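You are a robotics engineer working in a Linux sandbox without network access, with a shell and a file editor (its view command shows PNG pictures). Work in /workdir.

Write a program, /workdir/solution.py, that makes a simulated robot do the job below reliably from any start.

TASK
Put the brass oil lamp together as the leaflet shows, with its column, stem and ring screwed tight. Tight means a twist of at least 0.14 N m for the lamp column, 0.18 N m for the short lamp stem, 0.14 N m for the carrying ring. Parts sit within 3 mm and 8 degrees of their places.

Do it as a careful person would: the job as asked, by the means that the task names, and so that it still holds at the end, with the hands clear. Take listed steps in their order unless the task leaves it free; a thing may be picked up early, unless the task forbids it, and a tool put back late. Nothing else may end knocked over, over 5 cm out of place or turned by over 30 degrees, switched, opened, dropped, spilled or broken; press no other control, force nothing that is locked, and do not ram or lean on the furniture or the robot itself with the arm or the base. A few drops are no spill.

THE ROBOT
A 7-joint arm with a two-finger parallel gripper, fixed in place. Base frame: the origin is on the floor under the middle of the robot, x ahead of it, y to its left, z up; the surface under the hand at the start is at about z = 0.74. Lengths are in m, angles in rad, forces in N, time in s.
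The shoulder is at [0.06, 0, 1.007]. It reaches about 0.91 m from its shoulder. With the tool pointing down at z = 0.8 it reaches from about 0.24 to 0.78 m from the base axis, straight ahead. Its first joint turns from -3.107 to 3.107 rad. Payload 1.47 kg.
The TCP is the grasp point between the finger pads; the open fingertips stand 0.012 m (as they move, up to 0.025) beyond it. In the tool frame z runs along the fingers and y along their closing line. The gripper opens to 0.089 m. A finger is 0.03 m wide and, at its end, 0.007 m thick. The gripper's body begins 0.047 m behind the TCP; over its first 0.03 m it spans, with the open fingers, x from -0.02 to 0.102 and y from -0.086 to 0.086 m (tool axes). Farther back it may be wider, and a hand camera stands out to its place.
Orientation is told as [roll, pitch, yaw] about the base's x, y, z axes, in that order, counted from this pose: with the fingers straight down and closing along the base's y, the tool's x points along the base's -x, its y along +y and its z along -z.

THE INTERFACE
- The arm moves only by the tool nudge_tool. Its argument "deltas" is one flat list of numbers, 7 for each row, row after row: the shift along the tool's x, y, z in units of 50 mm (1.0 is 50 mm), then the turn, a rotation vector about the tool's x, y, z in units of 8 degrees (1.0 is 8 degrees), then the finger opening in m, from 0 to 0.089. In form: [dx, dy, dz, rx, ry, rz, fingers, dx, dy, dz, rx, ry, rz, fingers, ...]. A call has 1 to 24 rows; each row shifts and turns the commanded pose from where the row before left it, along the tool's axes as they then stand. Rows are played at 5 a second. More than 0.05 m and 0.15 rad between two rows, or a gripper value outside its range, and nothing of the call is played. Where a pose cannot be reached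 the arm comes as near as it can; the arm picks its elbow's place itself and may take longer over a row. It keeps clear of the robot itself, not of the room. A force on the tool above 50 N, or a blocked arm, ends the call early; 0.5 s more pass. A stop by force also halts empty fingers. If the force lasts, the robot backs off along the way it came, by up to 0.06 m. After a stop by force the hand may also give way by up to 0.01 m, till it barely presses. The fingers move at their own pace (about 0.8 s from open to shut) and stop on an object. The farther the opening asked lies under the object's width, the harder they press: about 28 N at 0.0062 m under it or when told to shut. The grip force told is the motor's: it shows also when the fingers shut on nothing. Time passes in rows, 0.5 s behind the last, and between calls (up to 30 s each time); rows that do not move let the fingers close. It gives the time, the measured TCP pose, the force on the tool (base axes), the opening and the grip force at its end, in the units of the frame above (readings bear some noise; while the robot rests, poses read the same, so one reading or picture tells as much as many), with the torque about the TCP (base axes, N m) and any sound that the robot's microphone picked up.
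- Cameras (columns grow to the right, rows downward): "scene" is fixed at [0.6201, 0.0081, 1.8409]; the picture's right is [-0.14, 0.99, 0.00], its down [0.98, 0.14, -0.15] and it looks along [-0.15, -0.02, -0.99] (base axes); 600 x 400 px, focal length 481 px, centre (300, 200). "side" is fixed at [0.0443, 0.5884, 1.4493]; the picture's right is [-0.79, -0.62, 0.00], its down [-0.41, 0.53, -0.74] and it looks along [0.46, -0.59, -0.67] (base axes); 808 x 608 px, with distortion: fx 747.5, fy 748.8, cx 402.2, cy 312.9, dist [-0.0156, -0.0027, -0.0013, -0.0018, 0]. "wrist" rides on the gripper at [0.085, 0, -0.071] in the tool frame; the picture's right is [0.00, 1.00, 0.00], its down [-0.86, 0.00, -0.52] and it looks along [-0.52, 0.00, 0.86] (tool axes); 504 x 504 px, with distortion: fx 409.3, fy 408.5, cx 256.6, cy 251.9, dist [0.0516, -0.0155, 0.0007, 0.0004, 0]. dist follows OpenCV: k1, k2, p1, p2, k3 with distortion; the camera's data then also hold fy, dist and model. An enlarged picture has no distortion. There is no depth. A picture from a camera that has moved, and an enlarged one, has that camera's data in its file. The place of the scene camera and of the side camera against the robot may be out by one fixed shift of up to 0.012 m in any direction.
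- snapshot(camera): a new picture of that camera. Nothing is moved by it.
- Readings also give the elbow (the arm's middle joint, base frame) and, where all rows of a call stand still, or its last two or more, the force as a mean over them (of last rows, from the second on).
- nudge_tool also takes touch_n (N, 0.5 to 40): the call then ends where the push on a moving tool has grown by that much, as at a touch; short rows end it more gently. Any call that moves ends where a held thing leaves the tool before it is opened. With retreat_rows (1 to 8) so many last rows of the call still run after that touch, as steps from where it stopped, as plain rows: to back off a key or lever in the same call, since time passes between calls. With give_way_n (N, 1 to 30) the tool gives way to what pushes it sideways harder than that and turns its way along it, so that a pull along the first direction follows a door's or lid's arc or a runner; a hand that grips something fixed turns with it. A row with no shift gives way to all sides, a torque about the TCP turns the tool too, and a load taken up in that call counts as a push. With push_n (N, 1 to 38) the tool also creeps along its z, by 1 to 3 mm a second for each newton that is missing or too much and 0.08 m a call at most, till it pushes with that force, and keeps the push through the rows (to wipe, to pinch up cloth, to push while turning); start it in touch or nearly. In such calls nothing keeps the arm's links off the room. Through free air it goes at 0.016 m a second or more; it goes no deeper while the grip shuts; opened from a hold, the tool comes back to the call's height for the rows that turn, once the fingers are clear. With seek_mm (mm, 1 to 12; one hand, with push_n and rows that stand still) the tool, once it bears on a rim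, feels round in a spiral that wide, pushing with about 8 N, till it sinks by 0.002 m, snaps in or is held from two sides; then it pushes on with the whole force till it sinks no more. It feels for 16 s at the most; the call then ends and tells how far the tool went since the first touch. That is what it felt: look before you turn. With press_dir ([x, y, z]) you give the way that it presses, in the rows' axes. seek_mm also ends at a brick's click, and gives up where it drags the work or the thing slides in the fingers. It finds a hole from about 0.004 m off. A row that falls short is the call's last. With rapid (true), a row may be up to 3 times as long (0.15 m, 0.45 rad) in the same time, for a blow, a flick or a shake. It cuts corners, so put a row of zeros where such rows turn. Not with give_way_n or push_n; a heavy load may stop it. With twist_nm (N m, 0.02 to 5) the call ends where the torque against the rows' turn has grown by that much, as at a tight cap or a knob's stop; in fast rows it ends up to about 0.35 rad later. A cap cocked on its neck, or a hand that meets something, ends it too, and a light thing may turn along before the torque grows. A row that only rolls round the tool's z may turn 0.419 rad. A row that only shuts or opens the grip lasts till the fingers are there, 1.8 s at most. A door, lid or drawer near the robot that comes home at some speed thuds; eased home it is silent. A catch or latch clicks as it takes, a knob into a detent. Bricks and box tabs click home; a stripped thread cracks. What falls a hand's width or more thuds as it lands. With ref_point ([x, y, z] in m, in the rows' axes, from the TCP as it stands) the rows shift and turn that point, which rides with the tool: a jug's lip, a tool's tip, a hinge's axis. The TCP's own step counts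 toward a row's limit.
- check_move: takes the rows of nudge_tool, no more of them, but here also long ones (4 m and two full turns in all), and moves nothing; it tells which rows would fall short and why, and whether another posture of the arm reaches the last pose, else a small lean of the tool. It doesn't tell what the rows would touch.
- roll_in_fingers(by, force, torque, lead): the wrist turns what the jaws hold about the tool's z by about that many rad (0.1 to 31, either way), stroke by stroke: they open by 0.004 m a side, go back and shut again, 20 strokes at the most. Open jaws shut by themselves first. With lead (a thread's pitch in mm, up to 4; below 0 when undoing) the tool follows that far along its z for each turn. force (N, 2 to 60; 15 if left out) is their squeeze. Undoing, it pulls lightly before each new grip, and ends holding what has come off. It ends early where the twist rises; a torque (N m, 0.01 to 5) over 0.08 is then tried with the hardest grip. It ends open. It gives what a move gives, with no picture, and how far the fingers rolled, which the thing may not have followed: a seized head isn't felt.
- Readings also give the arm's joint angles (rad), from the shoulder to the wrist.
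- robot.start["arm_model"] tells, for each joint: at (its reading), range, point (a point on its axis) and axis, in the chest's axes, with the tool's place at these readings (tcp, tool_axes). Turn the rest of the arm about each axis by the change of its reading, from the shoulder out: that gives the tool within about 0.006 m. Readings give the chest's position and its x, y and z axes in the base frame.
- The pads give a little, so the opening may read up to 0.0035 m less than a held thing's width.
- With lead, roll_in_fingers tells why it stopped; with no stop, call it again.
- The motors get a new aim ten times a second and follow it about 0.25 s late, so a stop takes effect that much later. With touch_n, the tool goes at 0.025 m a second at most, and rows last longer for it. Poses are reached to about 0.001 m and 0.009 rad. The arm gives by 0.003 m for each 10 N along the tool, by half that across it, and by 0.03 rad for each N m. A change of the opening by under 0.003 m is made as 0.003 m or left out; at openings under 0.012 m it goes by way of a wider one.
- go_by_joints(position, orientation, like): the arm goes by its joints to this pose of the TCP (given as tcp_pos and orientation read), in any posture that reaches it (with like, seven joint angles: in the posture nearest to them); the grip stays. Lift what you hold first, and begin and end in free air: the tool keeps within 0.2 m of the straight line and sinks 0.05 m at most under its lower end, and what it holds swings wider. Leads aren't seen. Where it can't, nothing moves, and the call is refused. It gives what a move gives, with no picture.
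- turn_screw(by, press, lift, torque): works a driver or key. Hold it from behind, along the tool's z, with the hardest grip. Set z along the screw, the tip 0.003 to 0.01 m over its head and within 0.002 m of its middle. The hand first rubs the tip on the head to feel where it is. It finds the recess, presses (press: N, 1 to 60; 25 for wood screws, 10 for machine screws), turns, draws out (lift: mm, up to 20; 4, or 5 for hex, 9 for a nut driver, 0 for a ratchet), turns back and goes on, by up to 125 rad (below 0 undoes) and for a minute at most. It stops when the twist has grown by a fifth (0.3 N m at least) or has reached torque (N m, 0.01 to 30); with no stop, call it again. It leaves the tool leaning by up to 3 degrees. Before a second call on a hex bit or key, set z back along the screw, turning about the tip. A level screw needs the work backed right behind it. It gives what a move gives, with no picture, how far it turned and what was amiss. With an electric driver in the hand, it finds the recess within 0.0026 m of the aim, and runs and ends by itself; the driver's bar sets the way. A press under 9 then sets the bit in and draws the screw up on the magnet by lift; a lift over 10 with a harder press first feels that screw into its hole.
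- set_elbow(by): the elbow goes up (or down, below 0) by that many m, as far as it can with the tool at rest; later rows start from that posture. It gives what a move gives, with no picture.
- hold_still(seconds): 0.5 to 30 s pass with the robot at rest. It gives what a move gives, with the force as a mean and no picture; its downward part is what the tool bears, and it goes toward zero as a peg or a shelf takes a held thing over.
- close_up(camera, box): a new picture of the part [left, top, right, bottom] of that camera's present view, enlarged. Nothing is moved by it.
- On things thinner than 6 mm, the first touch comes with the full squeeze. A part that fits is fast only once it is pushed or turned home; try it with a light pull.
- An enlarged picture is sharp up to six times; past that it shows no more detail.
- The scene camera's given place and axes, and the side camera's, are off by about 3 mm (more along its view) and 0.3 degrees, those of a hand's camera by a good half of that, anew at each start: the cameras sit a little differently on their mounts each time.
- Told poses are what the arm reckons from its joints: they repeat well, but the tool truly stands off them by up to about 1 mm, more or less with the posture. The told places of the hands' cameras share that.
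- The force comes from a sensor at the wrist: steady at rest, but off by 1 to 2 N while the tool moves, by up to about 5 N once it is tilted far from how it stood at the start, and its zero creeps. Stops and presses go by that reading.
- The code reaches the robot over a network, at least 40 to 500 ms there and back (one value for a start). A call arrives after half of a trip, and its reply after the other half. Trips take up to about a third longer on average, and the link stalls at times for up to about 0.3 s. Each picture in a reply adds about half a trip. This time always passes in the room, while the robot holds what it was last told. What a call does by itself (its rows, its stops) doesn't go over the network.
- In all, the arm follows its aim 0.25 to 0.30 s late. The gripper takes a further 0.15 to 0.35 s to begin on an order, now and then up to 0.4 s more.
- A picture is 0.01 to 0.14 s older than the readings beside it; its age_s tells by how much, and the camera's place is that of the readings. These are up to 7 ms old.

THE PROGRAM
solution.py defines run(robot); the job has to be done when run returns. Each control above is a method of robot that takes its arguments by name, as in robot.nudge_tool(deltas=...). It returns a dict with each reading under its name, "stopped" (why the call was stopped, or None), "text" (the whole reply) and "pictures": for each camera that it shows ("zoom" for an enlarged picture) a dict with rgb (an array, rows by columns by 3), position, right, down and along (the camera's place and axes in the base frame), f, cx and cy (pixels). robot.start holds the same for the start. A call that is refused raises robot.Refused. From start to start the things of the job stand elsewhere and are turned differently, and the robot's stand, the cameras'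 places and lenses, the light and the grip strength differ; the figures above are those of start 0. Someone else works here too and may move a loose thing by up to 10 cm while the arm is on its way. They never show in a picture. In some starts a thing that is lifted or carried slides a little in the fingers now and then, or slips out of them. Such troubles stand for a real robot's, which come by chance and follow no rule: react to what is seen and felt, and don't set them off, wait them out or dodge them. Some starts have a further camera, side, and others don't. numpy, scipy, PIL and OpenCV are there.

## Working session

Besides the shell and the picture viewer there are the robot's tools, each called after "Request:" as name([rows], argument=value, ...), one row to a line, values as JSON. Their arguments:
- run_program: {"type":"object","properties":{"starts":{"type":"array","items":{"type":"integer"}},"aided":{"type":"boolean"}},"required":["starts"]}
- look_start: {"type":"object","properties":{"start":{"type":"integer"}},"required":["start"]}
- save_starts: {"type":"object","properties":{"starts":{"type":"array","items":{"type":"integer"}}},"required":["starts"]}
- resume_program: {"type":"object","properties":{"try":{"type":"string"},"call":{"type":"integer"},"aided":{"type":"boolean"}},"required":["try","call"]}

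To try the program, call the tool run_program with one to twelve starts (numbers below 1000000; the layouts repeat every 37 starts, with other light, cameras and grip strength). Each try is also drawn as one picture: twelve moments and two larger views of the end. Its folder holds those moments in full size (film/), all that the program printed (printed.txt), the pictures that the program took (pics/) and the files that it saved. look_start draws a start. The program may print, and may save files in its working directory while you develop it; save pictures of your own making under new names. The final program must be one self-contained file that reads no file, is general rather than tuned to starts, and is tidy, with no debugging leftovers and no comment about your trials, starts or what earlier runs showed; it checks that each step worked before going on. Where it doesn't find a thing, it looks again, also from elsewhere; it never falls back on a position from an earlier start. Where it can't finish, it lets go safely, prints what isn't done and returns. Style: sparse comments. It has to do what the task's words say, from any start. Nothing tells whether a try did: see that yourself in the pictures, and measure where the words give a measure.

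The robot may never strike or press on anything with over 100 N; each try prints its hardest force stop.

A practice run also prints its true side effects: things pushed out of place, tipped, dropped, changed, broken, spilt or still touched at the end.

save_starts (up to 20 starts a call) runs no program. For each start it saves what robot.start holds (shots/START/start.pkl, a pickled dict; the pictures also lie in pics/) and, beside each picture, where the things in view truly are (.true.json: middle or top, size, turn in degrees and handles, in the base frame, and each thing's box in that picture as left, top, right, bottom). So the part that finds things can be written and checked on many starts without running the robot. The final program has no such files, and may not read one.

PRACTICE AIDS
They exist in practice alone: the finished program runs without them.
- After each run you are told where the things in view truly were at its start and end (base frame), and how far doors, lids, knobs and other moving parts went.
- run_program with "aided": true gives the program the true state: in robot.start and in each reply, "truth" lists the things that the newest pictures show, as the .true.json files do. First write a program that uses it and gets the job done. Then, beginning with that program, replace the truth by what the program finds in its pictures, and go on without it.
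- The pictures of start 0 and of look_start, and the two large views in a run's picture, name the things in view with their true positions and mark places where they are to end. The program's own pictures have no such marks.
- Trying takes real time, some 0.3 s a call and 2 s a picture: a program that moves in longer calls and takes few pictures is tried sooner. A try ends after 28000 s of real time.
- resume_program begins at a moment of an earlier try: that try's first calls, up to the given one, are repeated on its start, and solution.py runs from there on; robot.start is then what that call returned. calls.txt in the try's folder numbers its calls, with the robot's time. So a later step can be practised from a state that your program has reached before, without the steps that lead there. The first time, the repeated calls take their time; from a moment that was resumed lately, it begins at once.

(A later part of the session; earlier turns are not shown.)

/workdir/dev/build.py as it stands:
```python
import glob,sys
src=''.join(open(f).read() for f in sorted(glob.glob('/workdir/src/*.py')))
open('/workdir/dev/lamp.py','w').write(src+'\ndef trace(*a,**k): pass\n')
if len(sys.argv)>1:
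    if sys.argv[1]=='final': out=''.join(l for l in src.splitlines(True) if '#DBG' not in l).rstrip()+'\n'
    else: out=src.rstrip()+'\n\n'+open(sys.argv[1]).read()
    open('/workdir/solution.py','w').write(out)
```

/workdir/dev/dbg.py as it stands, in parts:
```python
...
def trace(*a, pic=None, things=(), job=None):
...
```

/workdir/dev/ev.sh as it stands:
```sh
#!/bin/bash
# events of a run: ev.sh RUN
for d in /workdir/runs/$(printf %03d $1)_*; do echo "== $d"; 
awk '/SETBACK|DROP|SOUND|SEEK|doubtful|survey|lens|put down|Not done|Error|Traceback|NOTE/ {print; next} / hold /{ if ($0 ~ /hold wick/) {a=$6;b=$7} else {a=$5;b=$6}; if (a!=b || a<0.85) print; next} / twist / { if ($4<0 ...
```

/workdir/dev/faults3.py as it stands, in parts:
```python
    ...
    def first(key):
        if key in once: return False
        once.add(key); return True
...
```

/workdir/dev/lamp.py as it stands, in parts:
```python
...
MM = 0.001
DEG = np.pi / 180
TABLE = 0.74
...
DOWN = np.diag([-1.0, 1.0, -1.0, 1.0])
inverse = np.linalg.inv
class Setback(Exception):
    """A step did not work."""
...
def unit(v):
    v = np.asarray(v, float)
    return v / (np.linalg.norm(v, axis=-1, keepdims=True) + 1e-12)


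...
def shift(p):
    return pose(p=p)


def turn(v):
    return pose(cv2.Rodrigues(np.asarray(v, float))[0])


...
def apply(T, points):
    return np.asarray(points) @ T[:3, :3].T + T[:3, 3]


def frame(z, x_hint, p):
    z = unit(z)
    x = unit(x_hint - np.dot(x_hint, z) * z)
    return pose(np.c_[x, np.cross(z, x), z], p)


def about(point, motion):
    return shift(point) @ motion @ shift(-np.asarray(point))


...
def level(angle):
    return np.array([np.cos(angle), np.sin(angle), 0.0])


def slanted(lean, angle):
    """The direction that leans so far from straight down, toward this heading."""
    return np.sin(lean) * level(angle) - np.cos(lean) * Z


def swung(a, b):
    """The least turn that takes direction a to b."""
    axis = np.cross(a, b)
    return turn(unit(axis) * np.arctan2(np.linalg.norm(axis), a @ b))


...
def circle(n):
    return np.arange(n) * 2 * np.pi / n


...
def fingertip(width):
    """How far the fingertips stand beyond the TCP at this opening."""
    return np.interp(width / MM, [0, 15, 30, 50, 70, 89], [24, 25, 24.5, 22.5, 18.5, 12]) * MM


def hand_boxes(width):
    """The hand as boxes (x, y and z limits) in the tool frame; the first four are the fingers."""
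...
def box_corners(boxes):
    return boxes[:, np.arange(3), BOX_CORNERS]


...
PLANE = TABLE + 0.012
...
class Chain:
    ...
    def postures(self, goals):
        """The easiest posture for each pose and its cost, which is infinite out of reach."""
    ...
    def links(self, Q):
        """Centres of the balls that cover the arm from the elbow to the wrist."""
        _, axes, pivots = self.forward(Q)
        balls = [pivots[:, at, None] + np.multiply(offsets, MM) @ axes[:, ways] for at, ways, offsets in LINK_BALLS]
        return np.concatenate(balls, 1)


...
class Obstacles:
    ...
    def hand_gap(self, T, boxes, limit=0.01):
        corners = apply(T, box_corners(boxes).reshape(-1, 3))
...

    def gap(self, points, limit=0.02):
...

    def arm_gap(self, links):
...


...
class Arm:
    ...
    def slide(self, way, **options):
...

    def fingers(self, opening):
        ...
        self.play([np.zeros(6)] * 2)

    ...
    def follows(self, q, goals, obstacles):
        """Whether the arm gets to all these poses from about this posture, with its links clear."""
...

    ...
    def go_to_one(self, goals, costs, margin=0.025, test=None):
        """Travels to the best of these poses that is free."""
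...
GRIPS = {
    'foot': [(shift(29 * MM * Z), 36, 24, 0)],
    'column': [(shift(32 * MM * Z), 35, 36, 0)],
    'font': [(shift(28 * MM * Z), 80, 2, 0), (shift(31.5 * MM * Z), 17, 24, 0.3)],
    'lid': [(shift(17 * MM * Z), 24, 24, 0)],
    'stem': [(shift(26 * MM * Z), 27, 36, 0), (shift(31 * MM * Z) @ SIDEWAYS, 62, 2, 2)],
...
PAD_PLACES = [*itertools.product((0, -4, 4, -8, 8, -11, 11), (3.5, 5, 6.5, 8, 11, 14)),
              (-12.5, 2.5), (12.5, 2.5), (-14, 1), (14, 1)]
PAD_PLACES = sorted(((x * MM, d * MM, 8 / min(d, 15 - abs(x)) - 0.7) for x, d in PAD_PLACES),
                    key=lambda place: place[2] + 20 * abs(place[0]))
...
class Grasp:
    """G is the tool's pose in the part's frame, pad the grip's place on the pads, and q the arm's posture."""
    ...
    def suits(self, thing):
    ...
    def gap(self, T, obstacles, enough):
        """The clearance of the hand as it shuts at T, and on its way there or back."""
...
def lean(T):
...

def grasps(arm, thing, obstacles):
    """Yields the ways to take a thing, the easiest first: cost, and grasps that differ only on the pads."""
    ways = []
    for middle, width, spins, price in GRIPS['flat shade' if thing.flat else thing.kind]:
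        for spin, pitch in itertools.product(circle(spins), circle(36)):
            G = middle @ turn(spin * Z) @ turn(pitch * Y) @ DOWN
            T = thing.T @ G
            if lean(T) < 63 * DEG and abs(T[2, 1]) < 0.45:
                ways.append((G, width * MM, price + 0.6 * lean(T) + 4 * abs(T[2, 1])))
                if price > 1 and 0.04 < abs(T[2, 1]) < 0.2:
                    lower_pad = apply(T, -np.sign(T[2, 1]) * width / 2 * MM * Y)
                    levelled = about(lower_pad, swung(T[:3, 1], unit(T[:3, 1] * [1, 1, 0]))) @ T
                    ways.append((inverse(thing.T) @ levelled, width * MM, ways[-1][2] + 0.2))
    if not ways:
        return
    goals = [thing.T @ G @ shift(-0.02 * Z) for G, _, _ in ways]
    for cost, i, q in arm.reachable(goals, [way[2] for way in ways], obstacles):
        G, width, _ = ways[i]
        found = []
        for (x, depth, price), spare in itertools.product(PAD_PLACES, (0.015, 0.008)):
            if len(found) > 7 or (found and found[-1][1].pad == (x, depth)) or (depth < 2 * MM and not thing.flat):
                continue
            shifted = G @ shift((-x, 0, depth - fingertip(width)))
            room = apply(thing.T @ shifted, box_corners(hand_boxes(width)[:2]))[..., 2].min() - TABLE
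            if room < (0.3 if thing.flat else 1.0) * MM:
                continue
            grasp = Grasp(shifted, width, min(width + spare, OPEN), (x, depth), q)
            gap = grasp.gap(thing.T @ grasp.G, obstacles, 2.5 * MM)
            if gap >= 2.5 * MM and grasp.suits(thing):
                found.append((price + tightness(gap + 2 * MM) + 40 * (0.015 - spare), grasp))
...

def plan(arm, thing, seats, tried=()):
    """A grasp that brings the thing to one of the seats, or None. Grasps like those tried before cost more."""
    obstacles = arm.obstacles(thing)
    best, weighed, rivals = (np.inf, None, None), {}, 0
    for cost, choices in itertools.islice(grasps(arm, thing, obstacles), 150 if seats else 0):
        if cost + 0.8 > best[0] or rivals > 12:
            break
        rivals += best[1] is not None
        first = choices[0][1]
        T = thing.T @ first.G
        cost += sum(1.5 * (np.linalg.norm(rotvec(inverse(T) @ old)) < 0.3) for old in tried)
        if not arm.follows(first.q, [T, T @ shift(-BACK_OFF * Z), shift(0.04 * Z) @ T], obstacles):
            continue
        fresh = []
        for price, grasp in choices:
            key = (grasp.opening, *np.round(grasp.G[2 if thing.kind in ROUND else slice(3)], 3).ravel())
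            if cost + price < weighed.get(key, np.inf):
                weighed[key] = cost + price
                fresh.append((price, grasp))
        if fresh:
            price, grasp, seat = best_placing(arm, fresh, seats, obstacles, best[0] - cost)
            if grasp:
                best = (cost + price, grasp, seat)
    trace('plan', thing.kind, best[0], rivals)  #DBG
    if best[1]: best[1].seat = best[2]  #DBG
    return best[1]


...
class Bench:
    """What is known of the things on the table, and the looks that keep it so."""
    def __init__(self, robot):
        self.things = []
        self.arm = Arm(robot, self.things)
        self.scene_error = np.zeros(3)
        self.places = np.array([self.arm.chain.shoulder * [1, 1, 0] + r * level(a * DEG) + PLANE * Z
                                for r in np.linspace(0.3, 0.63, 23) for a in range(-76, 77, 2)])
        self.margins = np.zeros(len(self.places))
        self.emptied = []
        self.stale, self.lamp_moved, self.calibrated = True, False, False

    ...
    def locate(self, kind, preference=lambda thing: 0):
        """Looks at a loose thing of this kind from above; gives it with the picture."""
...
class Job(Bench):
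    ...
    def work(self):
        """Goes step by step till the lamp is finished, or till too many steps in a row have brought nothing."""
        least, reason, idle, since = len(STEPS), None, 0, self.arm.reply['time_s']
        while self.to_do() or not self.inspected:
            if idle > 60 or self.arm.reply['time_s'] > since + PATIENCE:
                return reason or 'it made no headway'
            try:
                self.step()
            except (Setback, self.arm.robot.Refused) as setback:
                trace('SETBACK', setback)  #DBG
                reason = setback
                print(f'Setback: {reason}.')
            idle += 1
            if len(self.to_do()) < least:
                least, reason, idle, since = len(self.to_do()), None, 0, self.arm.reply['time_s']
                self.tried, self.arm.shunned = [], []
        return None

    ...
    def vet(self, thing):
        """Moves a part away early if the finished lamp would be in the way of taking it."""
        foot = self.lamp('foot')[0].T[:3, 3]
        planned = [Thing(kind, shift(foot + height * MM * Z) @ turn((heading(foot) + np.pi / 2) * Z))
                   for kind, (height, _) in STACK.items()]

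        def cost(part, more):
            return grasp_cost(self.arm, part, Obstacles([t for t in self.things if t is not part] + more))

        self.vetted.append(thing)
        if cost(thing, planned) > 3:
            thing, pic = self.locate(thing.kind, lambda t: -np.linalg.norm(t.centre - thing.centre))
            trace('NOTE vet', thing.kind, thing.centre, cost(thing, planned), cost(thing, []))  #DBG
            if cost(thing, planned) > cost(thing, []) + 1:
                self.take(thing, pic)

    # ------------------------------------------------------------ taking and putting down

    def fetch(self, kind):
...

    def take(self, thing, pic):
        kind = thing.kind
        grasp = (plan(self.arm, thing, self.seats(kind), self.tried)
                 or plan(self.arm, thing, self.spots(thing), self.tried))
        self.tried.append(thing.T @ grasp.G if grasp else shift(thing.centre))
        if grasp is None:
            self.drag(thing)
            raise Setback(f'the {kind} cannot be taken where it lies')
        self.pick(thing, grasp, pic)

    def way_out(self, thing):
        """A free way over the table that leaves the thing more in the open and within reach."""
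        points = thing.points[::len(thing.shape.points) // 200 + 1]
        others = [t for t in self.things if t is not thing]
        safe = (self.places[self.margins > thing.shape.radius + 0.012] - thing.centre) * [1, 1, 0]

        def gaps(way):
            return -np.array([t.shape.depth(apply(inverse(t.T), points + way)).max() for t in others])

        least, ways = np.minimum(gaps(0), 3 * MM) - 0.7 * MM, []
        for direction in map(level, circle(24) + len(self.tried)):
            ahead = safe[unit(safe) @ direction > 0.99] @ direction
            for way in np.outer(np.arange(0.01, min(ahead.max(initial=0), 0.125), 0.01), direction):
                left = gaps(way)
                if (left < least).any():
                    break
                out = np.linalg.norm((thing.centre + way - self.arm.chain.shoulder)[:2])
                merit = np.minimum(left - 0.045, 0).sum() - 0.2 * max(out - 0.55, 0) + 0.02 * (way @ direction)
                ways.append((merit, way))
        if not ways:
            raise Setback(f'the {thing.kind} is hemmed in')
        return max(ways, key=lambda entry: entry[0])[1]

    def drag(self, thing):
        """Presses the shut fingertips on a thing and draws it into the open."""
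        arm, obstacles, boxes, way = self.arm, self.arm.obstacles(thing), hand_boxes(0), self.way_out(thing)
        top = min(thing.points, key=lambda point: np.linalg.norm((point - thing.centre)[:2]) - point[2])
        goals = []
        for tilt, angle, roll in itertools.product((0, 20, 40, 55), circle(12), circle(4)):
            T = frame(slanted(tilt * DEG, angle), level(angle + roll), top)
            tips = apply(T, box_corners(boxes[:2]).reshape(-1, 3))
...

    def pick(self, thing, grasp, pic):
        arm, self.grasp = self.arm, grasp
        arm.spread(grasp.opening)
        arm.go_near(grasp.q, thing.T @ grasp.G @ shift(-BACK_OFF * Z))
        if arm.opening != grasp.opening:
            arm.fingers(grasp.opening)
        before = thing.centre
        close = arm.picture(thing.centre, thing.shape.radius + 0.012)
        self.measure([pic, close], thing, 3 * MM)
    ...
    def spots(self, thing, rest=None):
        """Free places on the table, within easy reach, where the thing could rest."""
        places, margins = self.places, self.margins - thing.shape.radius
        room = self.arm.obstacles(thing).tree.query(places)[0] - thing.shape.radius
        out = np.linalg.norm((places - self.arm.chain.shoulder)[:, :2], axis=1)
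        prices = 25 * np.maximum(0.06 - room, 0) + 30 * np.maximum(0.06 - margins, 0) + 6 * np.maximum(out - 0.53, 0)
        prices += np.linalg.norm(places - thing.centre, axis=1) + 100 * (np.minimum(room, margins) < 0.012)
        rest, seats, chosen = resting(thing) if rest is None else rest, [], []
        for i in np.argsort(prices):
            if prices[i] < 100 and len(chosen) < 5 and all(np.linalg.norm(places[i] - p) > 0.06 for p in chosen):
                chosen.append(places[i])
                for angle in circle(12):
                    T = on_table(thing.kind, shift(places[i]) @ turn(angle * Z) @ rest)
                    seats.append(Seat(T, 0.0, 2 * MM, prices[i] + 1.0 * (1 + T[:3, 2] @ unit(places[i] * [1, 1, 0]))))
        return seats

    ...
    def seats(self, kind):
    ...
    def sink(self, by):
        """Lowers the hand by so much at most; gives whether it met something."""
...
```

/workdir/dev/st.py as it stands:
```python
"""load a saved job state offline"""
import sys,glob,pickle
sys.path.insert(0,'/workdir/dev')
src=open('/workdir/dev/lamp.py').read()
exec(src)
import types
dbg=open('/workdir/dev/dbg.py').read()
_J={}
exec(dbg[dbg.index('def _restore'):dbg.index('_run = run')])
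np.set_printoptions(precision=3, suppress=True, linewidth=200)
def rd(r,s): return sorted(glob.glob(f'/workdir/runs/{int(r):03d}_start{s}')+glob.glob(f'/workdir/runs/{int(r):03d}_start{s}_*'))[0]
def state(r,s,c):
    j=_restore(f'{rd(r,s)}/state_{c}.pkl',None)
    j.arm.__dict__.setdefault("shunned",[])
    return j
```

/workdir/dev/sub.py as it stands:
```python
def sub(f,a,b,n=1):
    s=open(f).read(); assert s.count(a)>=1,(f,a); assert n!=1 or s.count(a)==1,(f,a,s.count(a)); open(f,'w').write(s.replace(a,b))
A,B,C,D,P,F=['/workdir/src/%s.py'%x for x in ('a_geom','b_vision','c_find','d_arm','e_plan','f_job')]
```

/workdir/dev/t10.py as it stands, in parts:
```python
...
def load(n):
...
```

```bash
cd /workdir && cat >> dev/tmp/far.py <<'EOF'
thing=ring
for middle, width, spins, price in GRIPS['ring']:
    ways=[]
    for spin, pitch in itertools.product(circle(spins), circle(36)):
        G = middle @ turn(spin * Z) @ turn(pitch * Y) @ DOWN
        T = thing.T @ G
        if lean(T) < 63 * DEG and abs(T[2, 1]) < 0.45:
            ways.append(G)
            if price > 1 and 0.04 < abs(T[2, 1]) < 0.2:
                lower_pad = apply(T, -np.sign(T[2, 1]) * width / 2 * MM * Y)
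                ways.append(inverse(thing.T) @ about(lower_pad, swung(T[:3, 1], unit(T[:3, 1] * [1, 1, 0]))) @ T)
    goals=np.array([thing.T@G@shift(-0.02*Z) for G in ways])
    Q,c=arm.chain.postures(goals)
    for G,q,cc in zip(ways,Q,c):
        if np.isfinite(cc):
            T=thing.T@G
            print(width,'lean %.0f'%(lean(T)/DEG),'ytilt %.2f'%T[2,1],'cost %.1f'%cc,'armgap %.3f'%obs.arm_gap(arm.chain.links(q)),'q4 %.2f'%q[3])
            w=width*MM; res=[]
            for x,depth,pr in PAD_PLACES:
                sh=G@shift((-x,0,depth-fingertip(w)))
                room=apply(thing.T@sh,box_corners(hand_boxes(w)[:2]))[...,2].min()-TABLE
                if room>0:
                    g=Grasp(sh,w,w+0.008,(x,depth),q)
                    res.append('(%.0f,%.1f) room %.1f gap %.1f %s'%(x*1e3,depth*1e3,room*1e3,1e3*g.gap(thing.T@g.G,obs,-1),g.suits(thing)))
            print('    ',res[:6])
EOF
python3 dev/tmp/far.py | tail -n +7
```

```text
     ['(-12,2.5) room 0.1 gap 2.3 False', '(-14,1.0) room 2.2 gap 4.4 False']
47.5 lean 41 ytilt -0.00 cost 0.7 armgap 0.004 q4 0.95
     ['(-12,2.5) room 0.9 gap 3.1 False', '(-14,1.0) room 3.0 gap 5.2 False']
47.5 lean 52 ytilt -0.13 cost 0.7 armgap 0.000 q4 0.93
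     ['(-12,2.5) room 0.1 gap 2.3 False', '(-14,1.0) room 2.2 gap 4.4 False']
47.5 lean 51 ytilt -0.00 cost 0.5 armgap 0.005 q4 0.98
     ['(-12,2.5) room 0.9 gap 1.9 False', '(-14,1.0) room 3.0 gap 3.3 False']
47.5 lean 62 ytilt -0.13 cost 0.4 armgap -0.007 q4 1.00
     ['(-12,2.5) room 0.2 gap -1.6 False', '(-14,1.0) room 2.2 gap -0.8 False']
47.5 lean 61 ytilt -0.00 cost 0.5 armgap -0.003 q4 1.02
     ['(-12,2.5) room 1.1 gap -0.7 False', '(-14,1.0) room 3.1 gap 0.8 False']
47.5 lean 28 ytilt -0.12 cost 1.3 armgap 0.051 q4 0.68
     ['(-12,2.5) room 0.4 gap 2.6 False', '(-14,1.0) room 2.4 gap 4.6 False']
47.5 lean 28 ytilt -0.00 cost 1.4 armgap 0.039 q4 0.65
     ['(-12,2.5) room 1.2 gap 3.4 False', '(-14,1.0) room 3.2 gap 5.4 False']
47.5 lean 38 ytilt -0.12 cost 0.5 armgap 0.015 q4 1.05
     ['(-12,2.5) room 0.3 gap 2.5 False', '(-14,1.0) room 2.3 gap 4.5 False']
47.5 lean 38 ytilt -0.00 cost 0.5 armgap 0.004 q4 1.03
     ['(-12,2.5) room 1.1 gap 3.3 False', '(-14,1.0) room 3.2 gap 5.4 False']
47.5 lean 48 ytilt -0.12 cost 1.1 armgap -0.011 q4 1.19
     ['(-12,2.5) room 0.2 gap 1.7 False', '(-14,1.0) room 2.3 gap 2.8 False']
47.5 lean 48 ytilt -0.00 cost 1.1 armgap -0.003 q4 1.18
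     ['(-12,2.5) room 1.0 gap 2.4 False', '(-14,1.0) room 3.2 gap 3.9 False']
47.5 lean 58 ytilt -0.12 cost 1.0 armgap -0.025 q4 1.23
     ['(-12,2.5) room 0.3 gap -1.2 False', '(-14,1.0) room 2.4 gap 0.3 False']
47.5 lean 58 ytilt -0.00 cost 1.1 armgap -0.026 q4 1.22
     ['(-12,2.5) room 1.1 gap -8.6 False', '(-14,1.0) room 3.2 gap -8.6 False']
47.5 lean 35 ytilt -0.08 cost 1.1 armgap 0.010 q4 0.77
     ['(-12,2.5) room 1.4 gap -2.7 True', '(-14,1.0) room 3.5 gap -2.7 True']
47.5 lean 45 ytilt -0.08 cost 0.7 armgap -0.018 q4 0.98
     ['(-12,2.5) room 1.4 gap -2.7 True', '(-14,1.0) room 3.5 gap -2.7 True']
47.5 lean 44 ytilt -0.00 cost 0.8 armgap -0.016 q4 0.89
     ['(-11,3.5) room 0.2 gap -2.1 True', '(-12,2.5) room 1.9 gap -2.1 True', '(-14,1.0) room 4.1 gap -2.1 True']
47.5 lean 55 ytilt -0.08 cost 0.5 armgap -0.014 q4 0.97
     ['(-12,2.5) room 1.4 gap -2.7 True', '(-14,1.0) room 3.5 gap -2.7 True']
47.5 lean 54 ytilt -0.00 cost 0.7 armgap -0.022 q4 0.93
     ['(-11,3.5) room 0.2 gap -2.9 True', '(-12,2.5) room 2.0 gap -2.1 True', '(-14,1.0) room 4.1 gap -2.1 True']
47.5 lean 62 ytilt 0.13 cost 0.4 armgap -0.007 q4 1.00
     ['(12,2.5) room 0.2 gap -41.6 False', '(14,1.0) room 2.2 gap -39.6 False']
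47.5 lean 61 ytilt 0.00 cost 0.5 armgap -0.002 q4 1.02
     ['(12,2.5) room 1.1 gap -42.9 False', '(14,1.0) room 3.1 gap -40.9 False']
47.5 lean 52 ytilt 0.13 cost 0.7 armgap 0.001 q4 0.93
     ['(12,2.5) room 0.1 gap -20.4 False', '(14,1.0) room 2.2 gap -18.4 False']
47.5 lean 51 ytilt 0.00 cost 0.5 armgap 0.005 q4 0.98
     ['(12,2.5) room 0.9 gap -21.6 False', '(14,1.0) room 3.0 gap -19.5 False']
47.5 lean 42 ytilt 0.13 cost 1.0 armgap 0.012 q4 0.82
     ['(12,2.5) room 0.1 gap 1.5 False', '(14,1.0) room 2.2 gap 3.6 False']
47.5 lean 41 ytilt 0.00 cost 0.7 armgap 0.004 q4 0.95
     ['(12,2.5) room 0.9 gap 0.5 False', '(14,1.0) room 3.0 gap 2.6 False']
47.5 lean 58 ytilt 0.12 cost 2.2 armgap -0.026 q4 1.23
     ['(12,2.5) room 0.3 gap -33.6 False', '(14,1.0) room 2.4 gap -31.6 False']
47.5 lean 58 ytilt 0.00 cost 2.0 armgap -0.027 q4 1.23
     ['(12,2.5) room 1.1 gap -34.9 False', '(14,1.0) room 3.2 gap -32.8 False']
47.5 lean 48 ytilt 0.12 cost 1.3 armgap -0.022 q4 1.04
     ['(12,2.5) room 0.2 gap -12.1 False', '(14,1.0) room 2.3 gap -10.0 False']
47.5 lean 48 ytilt 0.00 cost 1.2 armgap 0.001 q4 1.03
     ['(12,2.5) room 1.0 gap -13.2 False', '(14,1.0) room 3.2 gap -11.0 False']
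47.5 lean 38 ytilt 0.12 cost 0.9 armgap 0.029 q4 0.98
     ['(12,2.5) room 0.3 gap 2.5 False', '(14,1.0) room 2.3 gap 4.5 False']
47.5 lean 38 ytilt 0.00 cost 0.8 armgap 0.031 q4 0.97
     ['(12,2.5) room 1.1 gap 3.3 False', '(14,1.0) room 3.2 gap 5.4 False']
47.5 lean 28 ytilt 0.12 cost 3.1 armgap 0.057 q4 0.65
     ['(12,2.5) room 0.4 gap 2.6 False', '(14,1.0) room 2.4 gap 4.6 False']
47.5 lean 28 ytilt 0.00 cost 3.0 armgap 0.042 q4 0.63
     ['(12,2.5) room 1.2 gap 3.4 False', '(14,1.0) room 3.2 gap 5.4 False']
47.5 lean 55 ytilt 0.08 cost 0.5 armgap -0.014 q4 0.97
     ['(12,2.5) room 1.4 gap -26.6 True', '(14,1.0) room 3.5 gap -24.5 True']
47.5 lean 54 ytilt 0.00 cost 0.7 armgap -0.022 q4 0.93
     ['(11,3.5) room 0.2 gap -29.1 True', '(12,2.5) room 2.0 gap -27.3 True', '(14,1.0) room 4.1 gap -25.2 True']
47.5 lean 45 ytilt 0.08 cost 0.7 armgap -0.018 q4 0.98
     ['(12,2.5) room 1.4 gap -8.4 True', '(14,1.0) room 3.5 gap -7.0 True']
47.5 lean 44 ytilt 0.00 cost 0.8 armgap -0.016 q4 0.89
     ['(11,3.5) room 0.2 gap -10.7 True', '(12,2.5) room 1.9 gap -9.7 True', '(14,1.0) room 4.1 gap -8.8 True']
47.5 lean 35 ytilt 0.08 cost 1.1 armgap 0.011 q4 0.77
     ['(12,2.5) room 1.4 gap -2.7 True', '(14,1.0) room 3.5 gap -2.7 True']
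66 lean 31 ytilt -0.00 cost 1.3 armgap 0.042 q4 0.71
     ['(-12,2.5) room 1.0 gap 3.2 False', '(-14,1.0) room 3.0 gap 4.8 True']
66 lean 42 ytilt -0.13 cost 0.8 armgap 0.011 q4 0.89
     ['(-12,2.5) room 0.0 gap 2.2 True', '(-14,1.0) room 2.1 gap 4.3 True']
66 lean 41 ytilt -0.00 cost 0.6 armgap 0.005 q4 1.00
     ['(-12,2.5) room 0.9 gap 1.8 False', '(-14,1.0) room 3.0 gap 2.9 True']
66 lean 52 ytilt -0.13 cost 0.5 armgap 0.006 q4 0.98
     ['(-12,2.5) room 0.1 gap 2.3 True', '(-14,1.0) room 2.1 gap 4.3 True']
66 lean 51 ytilt -0.00 cost 0.5 armgap 0.011 q4 1.02
     ['(-12,2.5) room 0.9 gap -0.6 False', '(-14,1.0) room 3.0 gap 0.9 True']
66 lean 62 ytilt -0.13 cost 0.4 armgap -0.001 q4 1.04
     ['(-12,2.5) room 0.2 gap -1.5 True', '(-14,1.0) room 2.2 gap 0.0 True']
66 lean 61 ytilt -0.00 cost 0.5 armgap -0.005 q4 1.05
     ['(-12,2.5) room 1.0 gap -2.9 False', '(-14,1.0) room 3.1 gap -1.4 True']
66 lean 62 ytilt 0.13 cost 0.4 armgap -0.001 q4 1.04
     ['(12,2.5) room 0.2 gap -42.1 True', '(14,1.0) room 2.2 gap -40.1 True']
66 lean 61 ytilt 0.00 cost 0.5 armgap -0.005 q4 1.05
     ['(12,2.5) room 1.0 gap -44.6 False', '(14,1.0) room 3.1 gap -42.6 True']
66 lean 52 ytilt 0.13 cost 0.5 armgap 0.006 q4 0.98
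     ['(12,2.5) room 0.1 gap -21.5 True', '(14,1.0) room 2.1 gap -19.4 True']
66 lean 51 ytilt 0.00 cost 0.5 armgap 0.011 q4 1.02
     ['(12,2.5) room 0.9 gap -23.8 False', '(14,1.0) room 3.0 gap -21.7 True']
66 lean 42 ytilt 0.13 cost 0.8 armgap 0.011 q4 0.89
     ['(12,2.5) room 0.0 gap 0.0 True', '(14,1.0) room 2.1 gap 2.1 True']
66 lean 41 ytilt 0.00 cost 0.6 armgap 0.005 q4 1.00
     ['(12,2.5) room 0.9 gap -2.1 False', '(14,1.0) room 3.0 gap -0.0 True']
66 lean 31 ytilt 0.00 cost 1.3 armgap 0.042 q4 0.70
     ['(12,2.5) room 1.0 gap 3.2 False', '(14,1.0) room 3.0 gap 4.8 True']
```

```bash
cd /workdir && grep -av "twist" runs/058_start48/trace.txt | awk '/NOTE tight stem/{f=1} /NOTE tight ring/{f=0} f' | cut -c1-200 | head -50; cp -r src dev/tmp/src_058; cd dev && python3 - <<'EOF'
from sub import *
sub(P,'''def grasps(arm, thing, obstacles):
    """Yields the ways to take a thing, the easiest first: cost, and grasps that differ only on the pads."""
''','''def grasps(arm, thing, obstacles, shallow=False):
    """Yields the ways to take a thing, the easiest first: cost, and grasps that differ only on the pads."""
    pad_places = [place for place in PAD_PLACES if place[1] > 3 * MM or shallow or thing.flat]
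''')
sub(P,"""in itertools.product(PAD_PLACES, (0.015, 0.008)):
            if len(found) > 7 or (found and found[-1][1].pad == (x, depth)) or (depth < 2 * MM and not thing.flat):
""","""in itertools.product(pad_places, (0.015, 0.008)):
            if len(found) > 7 or (found and found[-1][1].pad == (x, depth)):
""")
sub(P,"def plan(arm, thing, seats, tried=()):","def plan(arm, thing, seats, tried=(), shallow=False):")
sub(P,"itertools.islice(grasps(arm, thing, obstacles), 150 if seats else 0)","itertools.islice(grasps(arm, thing, obstacles, shallow), 150 if seats else 0)")
sub(F,"for r in np.linspace(0.3, 0.63, 23) for a","for r in np.arange(0.3, 0.93, 0.015) for a")
sub(F,"""        prices += np.linalg.norm(places - thing.centre, axis=1) + 100 * (np.minimum(room, margins) < 0.012)
""","""        prices += np.linalg.norm(places - thing.centre, axis=1)
        prices[(np.minimum(room, margins) < 0.012) | (out > 0.635)] = np.inf
""")
sub(F,"if prices[i] < 100 and len(chosen)","if np.isfinite(prices[i]) and len(chosen)")
s=open(F).read()
a=s.index("    def take(self, thing, pic):"); b=s.index("    def pick(self, thing, grasp, pic):")
s=s[:a]+'''    def take(self, thing, pic):
        """Picks a thing up; where only the corners of the pads could do that, it is drawn into the open first."""
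        arm, tried, spots = self.arm, self.tried, self.spots(thing)
        grasp = plan(arm, thing, self.seats(thing.kind), tried) or plan(arm, thing, spots, tried)
        if grasp is None:
            tried.append(shift(thing.centre))
            if len(tried) % 6 and self.drag(thing):
                return
            grasp = plan(arm, thing, spots, tried, shallow=True)
        if grasp is None:
            raise Setback(f'the {thing.kind} cannot be taken where it lies')
        tried.append(thing.T @ grasp.G)
        self.pick(thing, grasp, pic)

    def ways_out(self, thing):
        """Free ways over the table, the best first, that bring the thing toward the open and within easy reach."""
        points, out = thing.points[::len(thing.shape.points) // 150 + 1], thing.centre - self.arm.chain.shoulder
        others = [t for t in self.things if t is not thing
                  and np.linalg.norm(t.centre - thing.centre) < t.shape.radius + thing.shape.radius + 0.3]
        steps, table = np.arange(0.015, 0.16, 0.015)[:, None], cKDTree(self.places)

        def room(ways):
            there = (points + ways[:, None]).reshape(-1, 3)
            depths = [t.shape.depth(apply(inverse(t.T), there)).reshape(len(ways), -1).max(1) for t in others]
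            return np.column_stack([self.margins[table.query(thing.centre + ways)[1]] - 0.03, *np.negative(depths)])

        def merits(ways):
            gaps, far = room(ways), np.linalg.norm((out + ways)[:, :2], axis=1)
            free = np.logical_and.accumulate((gaps >= least).all(1))
            return (np.minimum(gaps[:, 1:] - 0.045, 0).sum(1) - 0.4 * np.maximum(far - 0.55, 0))[free]

        def merit(way, there):
            later = merits(way - 1.5 * steps[::2] * unit((out + way) * [1, 1, 0])).max(initial=-np.inf) - 0.015
            beyond = np.linalg.norm((out + way)[:2]) - max(np.linalg.norm(out[:2]), 0.72)
            return max(there, later) - 1.5 * max(beyond, 0) + 0.02 * np.linalg.norm(way)

        least, found = np.minimum(room(np.zeros((1, 3))), 3 * MM) - 0.7 * MM, []
        for ways in (steps * level(angle) for angle in circle(48) + len(self.tried)):
            rated = [(merit(way, there), *way) for way, there in zip(ways, merits(ways))]
            found += [max(rated)] if rated else []
        trace('NOTE ways', np.round(sorted(found, reverse=True)[:4], 3).tolist())  #DBG
        return [np.array(way) for _, *way in sorted(found, reverse=True)]

    def drag(self, thing):
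        """Presses the shut fingertips on a thing and draws it into the open; gives whether there was a way."""
        arm, obstacles, boxes = self.arm, self.arm.obstacles(thing), hand_boxes(0)
        top = min(thing.points, key=lambda point: np.linalg.norm((point - thing.centre)[:2]) - point[2])
        goals = []
        for tilt, angle, roll in itertools.product((0, 20, 32, 44, 56), circle(18), circle(4)):
            T = frame(slanted(tilt * DEG, angle), level(angle + roll), top)
            tips = apply(T, box_corners(boxes[:2]).reshape(-1, 3))
            goals.append(shift(top + 0.03 * Z - tips[tips[:, 2] < tips[:, 2].min() + MM].mean(0)) @ T)

        def clear(hover, q):
            path = [shift(share * way - 0.03 * Z) @ hover for share in np.linspace(0, 1, 8)]
            return arm.follows(q, path, obstacles) and all(
                obstacles.hand_gap(T, boxes[4:]) > 6 * MM and obstacles.hand_gap(T, boxes[:4]) > 0 for T in path)

        arm.fingers(0)
        for way in self.ways_out(thing)[:10]:
            try:
                arm.go_to_one(goals, 2 * lean(np.array(goals)), 0.015, clear)
            except Setback:
                continue
            trace('NOTE drag', thing.kind, top, way, lean(arm.T) / DEG)  #DBG
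            if self.sink(0.038):
                arm.slide(way, step=0.008, push_n=5, press_dir=(-Z @ arm.T[:3, :3]).tolist())
                thing.T = shift(way) @ thing.T
                trace('dragged', arm.reply['ft_force'], arm.T[:3, 3])  #DBG
            arm.slide(0.04 * Z)
            return True
        return False

'''+s[b:]
open(F,'w').write(s)
sub(F,"""        self.vetted.append(thing)
        if cost(thing, planned) > 3:
            thing, pic = self.locate(thing.kind, lambda t: -np.linalg.norm(t.centre - thing.centre))
            trace('NOTE vet', thing.kind, thing.centre, cost(thing, planned), cost(thing, []))  #DBG
            if cost(thing, planned) > cost(thing, []) + 1:
                self.take(thing, pic)
""","""        self.vetted.append(thing)
        if cost(thing, planned) > 3:
            thing, pic = self.locate(thing.kind, lambda t: -np.linalg.norm(t.centre - thing.centre))
            trace('NOTE vet', thing.kind, thing.centre, cost(thing, planned), cost(thing, []))  #DBG
            if cost(thing, planned) > min(cost(thing, []) + 1, 20):
                if len(self.tried) < 4:
                    self.vetted.pop()
                self.take(thing, pic)
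""")
sub(F,"""                reason = setback
                print(f'Setback: {reason}.')
""","""                if str(setback) != reason:
                    print(f'Setback: {setback}.')
                reason = str(setback)
""")
EOF
cd /workdir; cat > dev/hook.py <<'EOF'
job.places = np.array([job.arm.chain.shoulder * [1, 1, 0] + r * level(a * DEG) + PLANE * Z for r, a in itertools.product(np.arange(0.3, 0.93, 0.015), range(-76, 77, 2))]) if False else Bench(type('R', (), {'start': pickle.load(open('/workdir/shots/3/start.pkl', 'rb'))})()).places
job.margins = np.zeros(len(job.places)); job.stale = True
EOF
cat > dev/hook.py <<'EOF'
_p = []
for _r in np.arange(0.3, 0.93, 0.015):
    for _a in range(-76, 77, 2): _p.append(job.arm.chain.shoulder * [1, 1, 0] + _r * level(_a * DEG) + PLANE * Z)
job.places = np.array(_p); job.margins = np.zeros(len(_p)); job.stale = True
EOF
echo /workdir/runs/058_start40/state_264.pkl > dev/resume.txt; python3 dev/build.py dev/dbg.py
```

```text
 432.8 c225 NOTE tight stem True 0.243 -0.01 [0.17 0.18 0.2  0.22 0.23 0.23 0.29 0.37] 
 437.4 c228 -- 
 439.5 c231 track 0.8863 [-0.527 -0.135 -0.   ] 
 439.5 c231 font turned 0.7887 -6.786 0 
 439.5 c231 sits stem 0.8849 [0.493 0.091 0.329] [0.055 0.103 0.   ] #35
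 439.5 c231 -- 
 443.6 c234 locate ring 0.9335 [ 0.583 -0.412  0.759] 97.45 #36
 443.6 c234 plan ring inf 0 
 443.6 c234 plan ring inf 0 
 456.7 c236 NOTE drag ring [ 0.567 -0.412  0.772] [-0.107 -0.055  0.   ] 0.2865 
 460.5 c237 stopped: stopped in row 15: the force on the tool changed by as much as was asked; the commanded po [-0.6  0.5  1.1] [-0.06 -0.05  0.  ] 
 464.8 c238 dragged [-0.2  0.1 -0.4] [ 0.46  -0.467  0.765] 
 466.5 c239 SETBACK the ring cannot be taken where it lies 
 466.5 c239 -- 
 471.0 c242 doubtful [('ring', 0.01, array([ 0.476, -0.467,  0.759])), ('ring', 0.49, array([ 0.57 , -0.416,  0.75 ]))] #37
 473.4 c245 locate ring 0.9435 [ 0.567 -0.416  0.756] 89.12 #38
 473.4 c245 plan ring inf 0 
 473.4 c245 plan ring inf 0 
 485.5 c247 NOTE drag ring [ 0.559 -0.419  0.759] [-0.092 -0.076  0.   ] 0.2562 
 489.2 c248 stopped: stopped in row 15: the force on the tool changed by as much as was asked; the commanded po [ 0.3 -0.2  1. ] [-0.07 -0.05  0.  ] 
 493.3 c249 dragged [ 0.  -0.3  0.1] [ 0.466 -0.495  0.768] 
 495.0 c250 SETBACK the ring cannot be taken where it lies 
 495.0 c250 -- 
 498.9 c253 doubtful [('ring', 0.12, array([ 0.475, -0.492,  0.756])), ('ring', 0.82, array([ 0.511, -0.458,  0.75 ]))] #39
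 498.9 c254 locate ring 0.8629 [ 0.51  -0.458  0.748] 98.29 #40
 498.9 c254 plan ring 2.913 6 
 505.9 c257 pick ring 0.8959 [-0.038  0.16   0.429] lean 1.593 [0.    0.005] 0.0475 [-0.796  0.75   0.009  1.41  -0.003  0.953 -0.476] #41
 513.2 c260 shut 0.048 27.8 [-0.5  0.  -0.1] [-0.033 -0.005 -0.319] 
 515.2 c262 hold ring 0.9076 0.9076 [-0.111  0.026  0.335] [-0.018  0.258  0.113] 0.048 #42
 515.2 c262 -- 
 524.9 c267 hold ring 0.9099 0.9099 [-0.853  0.034  1.105] [ 0.042  4.864 -0.13 ] 0.048 #43
 524.9 c267 SETBACK the ring has shifted in the fingers 
 524.9 c267 -- 
 527.2 c270 hold ring 0.9137 0.9137 [ 0.115  0.015 -0.085] [ 0.018  0.507 -0.001] 0.048 #44
 530.0 c273 hold ring 0.9211 0.9211 [ 0.069 -0.002 -0.07 ] [0.03  0.116 0.012] 0.048 #45
 530.0 c273 target 0.9011 [-0.255  0.437 -0.323] [-0.  0.  0.] [-1.112  0.801  0.122  1.393  0.829  2.37  -2.419] #46
 537.1 c276 stopped: stopped in row 11: the force on the tool changed by as much as was asked; the commanded po [ 0.1 -1.6  1.3] [-0.14 -0.12 -0.22] 
 537.1 c276 sink True 0.1402 [ 0.1 -1.6  1.3] [-0.14 -0.12 -0.22] 
 541.9 c279 -- 
 625.6 c317 stopped: stopped in row 9: the torque grew by the amount asked; the commanded pose is now the measu [-0.6 -1.  -0.3] [ 0.01 -0.08 -0.08] 
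```

Request:
resume_program(try="058_start40", call=264)

```text
start 40: the program ran to its end; ended at 1297 s after 419 calls; force stops 0; side effects: none; picture: runs/059_start40/film.png
truly, at the start (base frame, m): lamp foot middle [0.54, 0.274, 0.762], turned 141.0 degrees; four-beaked oil font middle [0.33, 0.39, 0.758], turned -51.0 degrees; wick holder middle [0.597, 0.426, 0.758], turned 101.0 degrees; wick holder middle [0.313, 0.544, 0.758], turned 104.0 degrees; wick holder middle [0.436, 0.581, 0.747], turned -46.0 degrees; wick holder middle [0.643, 0.569, 0.758], turned -129.0 degrees; font lid middle [0.191, 0.69, 0.75], turned 148.0 degrees; lamp shade middle [0.654, 0.121, 0.793], turned -46.0 degrees; lamp shade middle [0.717, 0.056, 0.793], turned -46.0 degrees; lamp column middle [0.756, 0.243, 0.757], turned -91.0 degrees; short lamp stem middle [0.674, 0.382, 0.754], turned 90.0 degrees; carrying ring middle [0.836, 0.278, 0.75], turned 42.0 degrees; wick block middle [0.428, 0.67, 0.749], turned -44.0 degrees
truly, at the end (base frame, m): lamp foot middle [0.54, 0.274, 0.762], turned 141.0 degrees; four-beaked oil font middle [0.54, 0.275, 0.85], turned -144.0 degrees; wick holder middle [0.528, 0.197, 0.875], turned 86.0 degrees; wick holder middle [0.553, 0.351, 0.875], turned 80.0 degrees; wick holder middle [0.463, 0.287, 0.875], turned -85.0 degrees; wick holder middle [0.618, 0.262, 0.875], turned 169.0 degrees; font lid middle [0.54, 0.274, 0.876], turned 89.0 degrees; lamp shade middle [0.594, 0.313, 0.9], turned 126.0 degrees; lamp shade middle [0.487, 0.236, 0.9], turned -54.0 degrees; lamp column middle [0.54, 0.274, 0.835], turned -180.0 degrees; short lamp stem middle [0.54, 0.274, 0.917], turned 72.0 degrees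; carrying ring middle [0.54, 0.274, 0.969], turned 35.0 degrees; shade block middle [0.685, 0.089, 0.751], turned -46.0 degrees
The ring is tight at 0.33 N m.
Setback: the wick holder slipped out of the fingers.
Setback: the wick holder is not where it was.
None
```

```bash
cd /workdir; grep -av "twist" runs/059_start40/trace.txt | awk '/NOTE tight ring/{exit} 1' | cut -c1-220 | head -60; dev/ev.sh 59 | grep -av "twist\|NOTE table\|NOTE posture\|lens" | tail -14
```

```text
 525.6 c264 -- 
 538.6 c276 survey; missing [] #37
 552.4 c281 locate ring 0.9333 [0.841 0.273 0.748] 97.74 #38
 552.4 c281 plan ring inf 0 
 552.4 c281 plan ring inf 0 
 557.1 c282 NOTE ways [[-0.14, -0.044, 0.095, 0.0], [-0.147, -0.022, 0.072, 0.0], [-0.152, -0.024, 0.038, 0.0], [-0.154, -0.005, 0.03, 0.0]] 
 560.4 c283 NOTE drag ring [0.83  0.284 0.762] [-0.044  0.095  0.   ] 44 
 564.8 c284 stopped: stopped in row 16: the force on the tool changed by as much as was asked; the commanded po [-0.4  0.2  0.9] [ 0.13 -0.01 -0.05] 
 568.8 c285 dragged [ 2.1 -1.5  4. ] [0.783 0.369 0.781] 
 570.6 c286 -- 
 574.7 c289 doubtful [('ring', 0.39, array([0.798, 0.368, 0.748])), ('ring', 0.91, array([0.804, 0.357, 0.749]))] #39
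 574.7 c290 locate ring 0.91 [0.804 0.357 0.748] 98.65 #40
 574.7 c290 plan ring inf 0 
 574.7 c290 plan ring inf 0 
 579.2 c291 NOTE ways [[-0.125, -0.071, 0.078, 0.0], [-0.135, -0.06, 0.086, 0.0], [-0.142, -0.007, 0.013, 0.0], [-0.144, -0.005, 0.014, 0.0]] 
 582.6 c292 NOTE drag ring [0.792 0.368 0.762] [-0.071  0.078  0.   ] 43.77 
 588.6 c294 -- 
 592.9 c298 locate ring 0.914 [0.804 0.357 0.749] 97.01 #41
 592.9 c298 plan ring inf 0 
 592.9 c298 plan ring inf 0 
 597.6 c299 NOTE ways [[-0.129, -0.067, 0.081, 0.0], [-0.136, -0.056, 0.089, 0.0], [-0.142, -0.006, 0.014, 0.0], [-0.144, 0.006, -0.014, 0.0]] 
 600.6 c300 NOTE drag ring [0.792 0.368 0.762] [-0.067  0.081  0.   ] 44 
 606.6 c302 -- 
 610.9 c306 locate ring 0.9317 [0.804 0.357 0.749] 97.06 #42
 610.9 c306 plan ring inf 0 
 610.9 c306 plan ring inf 0 
 615.1 c307 NOTE ways [[-0.122, -0.073, 0.075, 0.0], [-0.132, -0.063, 0.084, 0.0], [-0.14, -0.059, 0.105, 0.0], [-0.143, -0.006, 0.014, 0.0]] 
 618.2 c308 NOTE drag ring [0.792 0.368 0.762] [-0.073  0.075  0.   ] 43.89 
 624.2 c310 -- 
 628.4 c314 locate ring 0.9077 [0.804 0.357 0.749] 97 #43
 628.4 c314 plan ring inf 0 
 628.4 c314 plan ring inf 0 
 632.8 c315 NOTE ways [[-0.126, -0.07, 0.078, 0.0], [-0.136, -0.059, 0.087, 0.0], [-0.141, -0.007, 0.013, 0.0], [-0.144, -0.005, 0.014, 0.0]] 
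 636.0 c316 NOTE drag ring [0.792 0.368 0.762] [-0.07   0.078  0.   ] 44.12 
 640.5 c317 stopped: stopped in row 16: the force on the tool changed by as much as was asked; the commanded po [0.  0.5 1.4] [-0.04 -0.01 -0.03] 
 644.5 c318 dragged [ 1.1 -1.6  4.6] [0.713 0.45  0.781] 
 646.3 c319 -- 
 650.4 c323 locate ring 0.891 [0.735 0.429 0.749] 96.1 #44
 650.4 c323 plan ring inf 0 
 650.4 c323 plan ring 6.299 1 
 657.9 c326 pick ring 0.9258 [-0.083  0.128 -0.811] lean 33.68 [0.011 0.004] 0.0475 [ 0.763  1.063 -0.185  1.044 -0.435  0.686 -1.962] #45
 665.6 c329 shut 0.0464 26.9 [-0.6  1.4  1.5] [1.003 1.014 1.098] 
 667.8 c331 hold ring 0.8037 0.9731 [-0.272 -1.048  0.011] [-3.765 -1.575 -0.995] 0.0464 #46
 667.8 c331 -- 
 677.7 c335 stopped: stopped in row 9: the force on the tool changed by as much as was asked; the commanded pos [0.  0.2 0. ] [-0.03  0.    0.03] 
 677.7 c335 put down ring [0.412 0.39  0.748] 
 683.1 c338 -- 
 687.7 c341 locate ring 0.891 [0.413 0.389 0.749] 96.84 #47
 687.7 c341 plan ring 3.215 13 
 695.3 c344 pick ring 0.9042 [-0.34   0.024  0.937] lean 6.823 [-0.008  0.005] 0.0475 [ 0.805  0.302  0.024  2.162  0.012  0.559 -0.096] #48
 703.0 c347 shut 0.0479 27.8 [ 0.  -0.1 -0.1] [ 0.128  0.815 -0.067] 
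 705.2 c349 hold ring 0.966 0.966 [-0.34   0.262  0.5  ] [-0.061 -0.405  0.029] 0.0479 #49
 705.2 c349 -- 
 712.2 c354 hold ring 0.9374 0.9374 [-0.244  0.053  0.125] [-0.126 -0.336 -0.033] 0.0479 #50
 715.4 c357 hold ring 0.9419 0.9419 [-0.146 -0.024  0.12 ] [-0.046 -0.242  0.021] 0.0479 #51
 715.4 c357 target 0.8799 [-0.366  0.841 -0.057] [-0.  0.  0.] [ 1.045  0.536 -0.019  1.805 -1.377  1.731 -0.794] #52
 723.4 c360 stopped: stopped in row 11: the force on the tool changed by as much as was asked; the commanded po [-0.1  1.1  0.1] [-0.11  0.   -0.01] 
 723.4 c360 sink True 0.2986 [-0.1  1.1  0.1] [-0.11  0.   -0.01] 
 728.6 c363 -- 
 806.4 c396 stopped: stopped in row 9: the torque grew by the amount asked; the commanded pose is now the measu [-0.3  0.6 -0.4] [-0.07  0.02 -0.1 ] 
 957.9 c484 DROP time_s: 957.9
 957.9 c484 SETBACK the wick holder slipped out of the fingers 
 962.0 c487 doubtful [] #67
 968.4 c491 SETBACK the wick holder is not where it was 
 971.0 c493 doubtful [] #70
 997.2 c506 put down wick holder [0.425 0.378 0.759] 
1005.0 c511 doubtful [('wick holder', 0.84, array([0.49 , 0.377, 0.749]))] #74
1108.9 c571 doubtful [('wick holder', 0.08, array([0.435, 0.581, 0.748])), ('wick holder', 0.81, array([0.332, 0.597, 0.748]))] #89
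1130.1 c583 NOTE refused [1.131 0.754 0.035 1.21 -0.038 1.073 -0.534] [1.124 0.85 -0.066 1.217 -0.985 2.169 2.352] 2 
1203.1 c626 NOTE tipped 0.9455 4.019 #103
1210.1 c630 NOTE tipped 0.913 4.254 #104
1219.2 c635 NOTE tipped 0.9279 0.1752 #105
1273.4 c669 NOTE tipped 0.8959 0.08725 #114
1295.8 c682 NOTE inspect [] 
```

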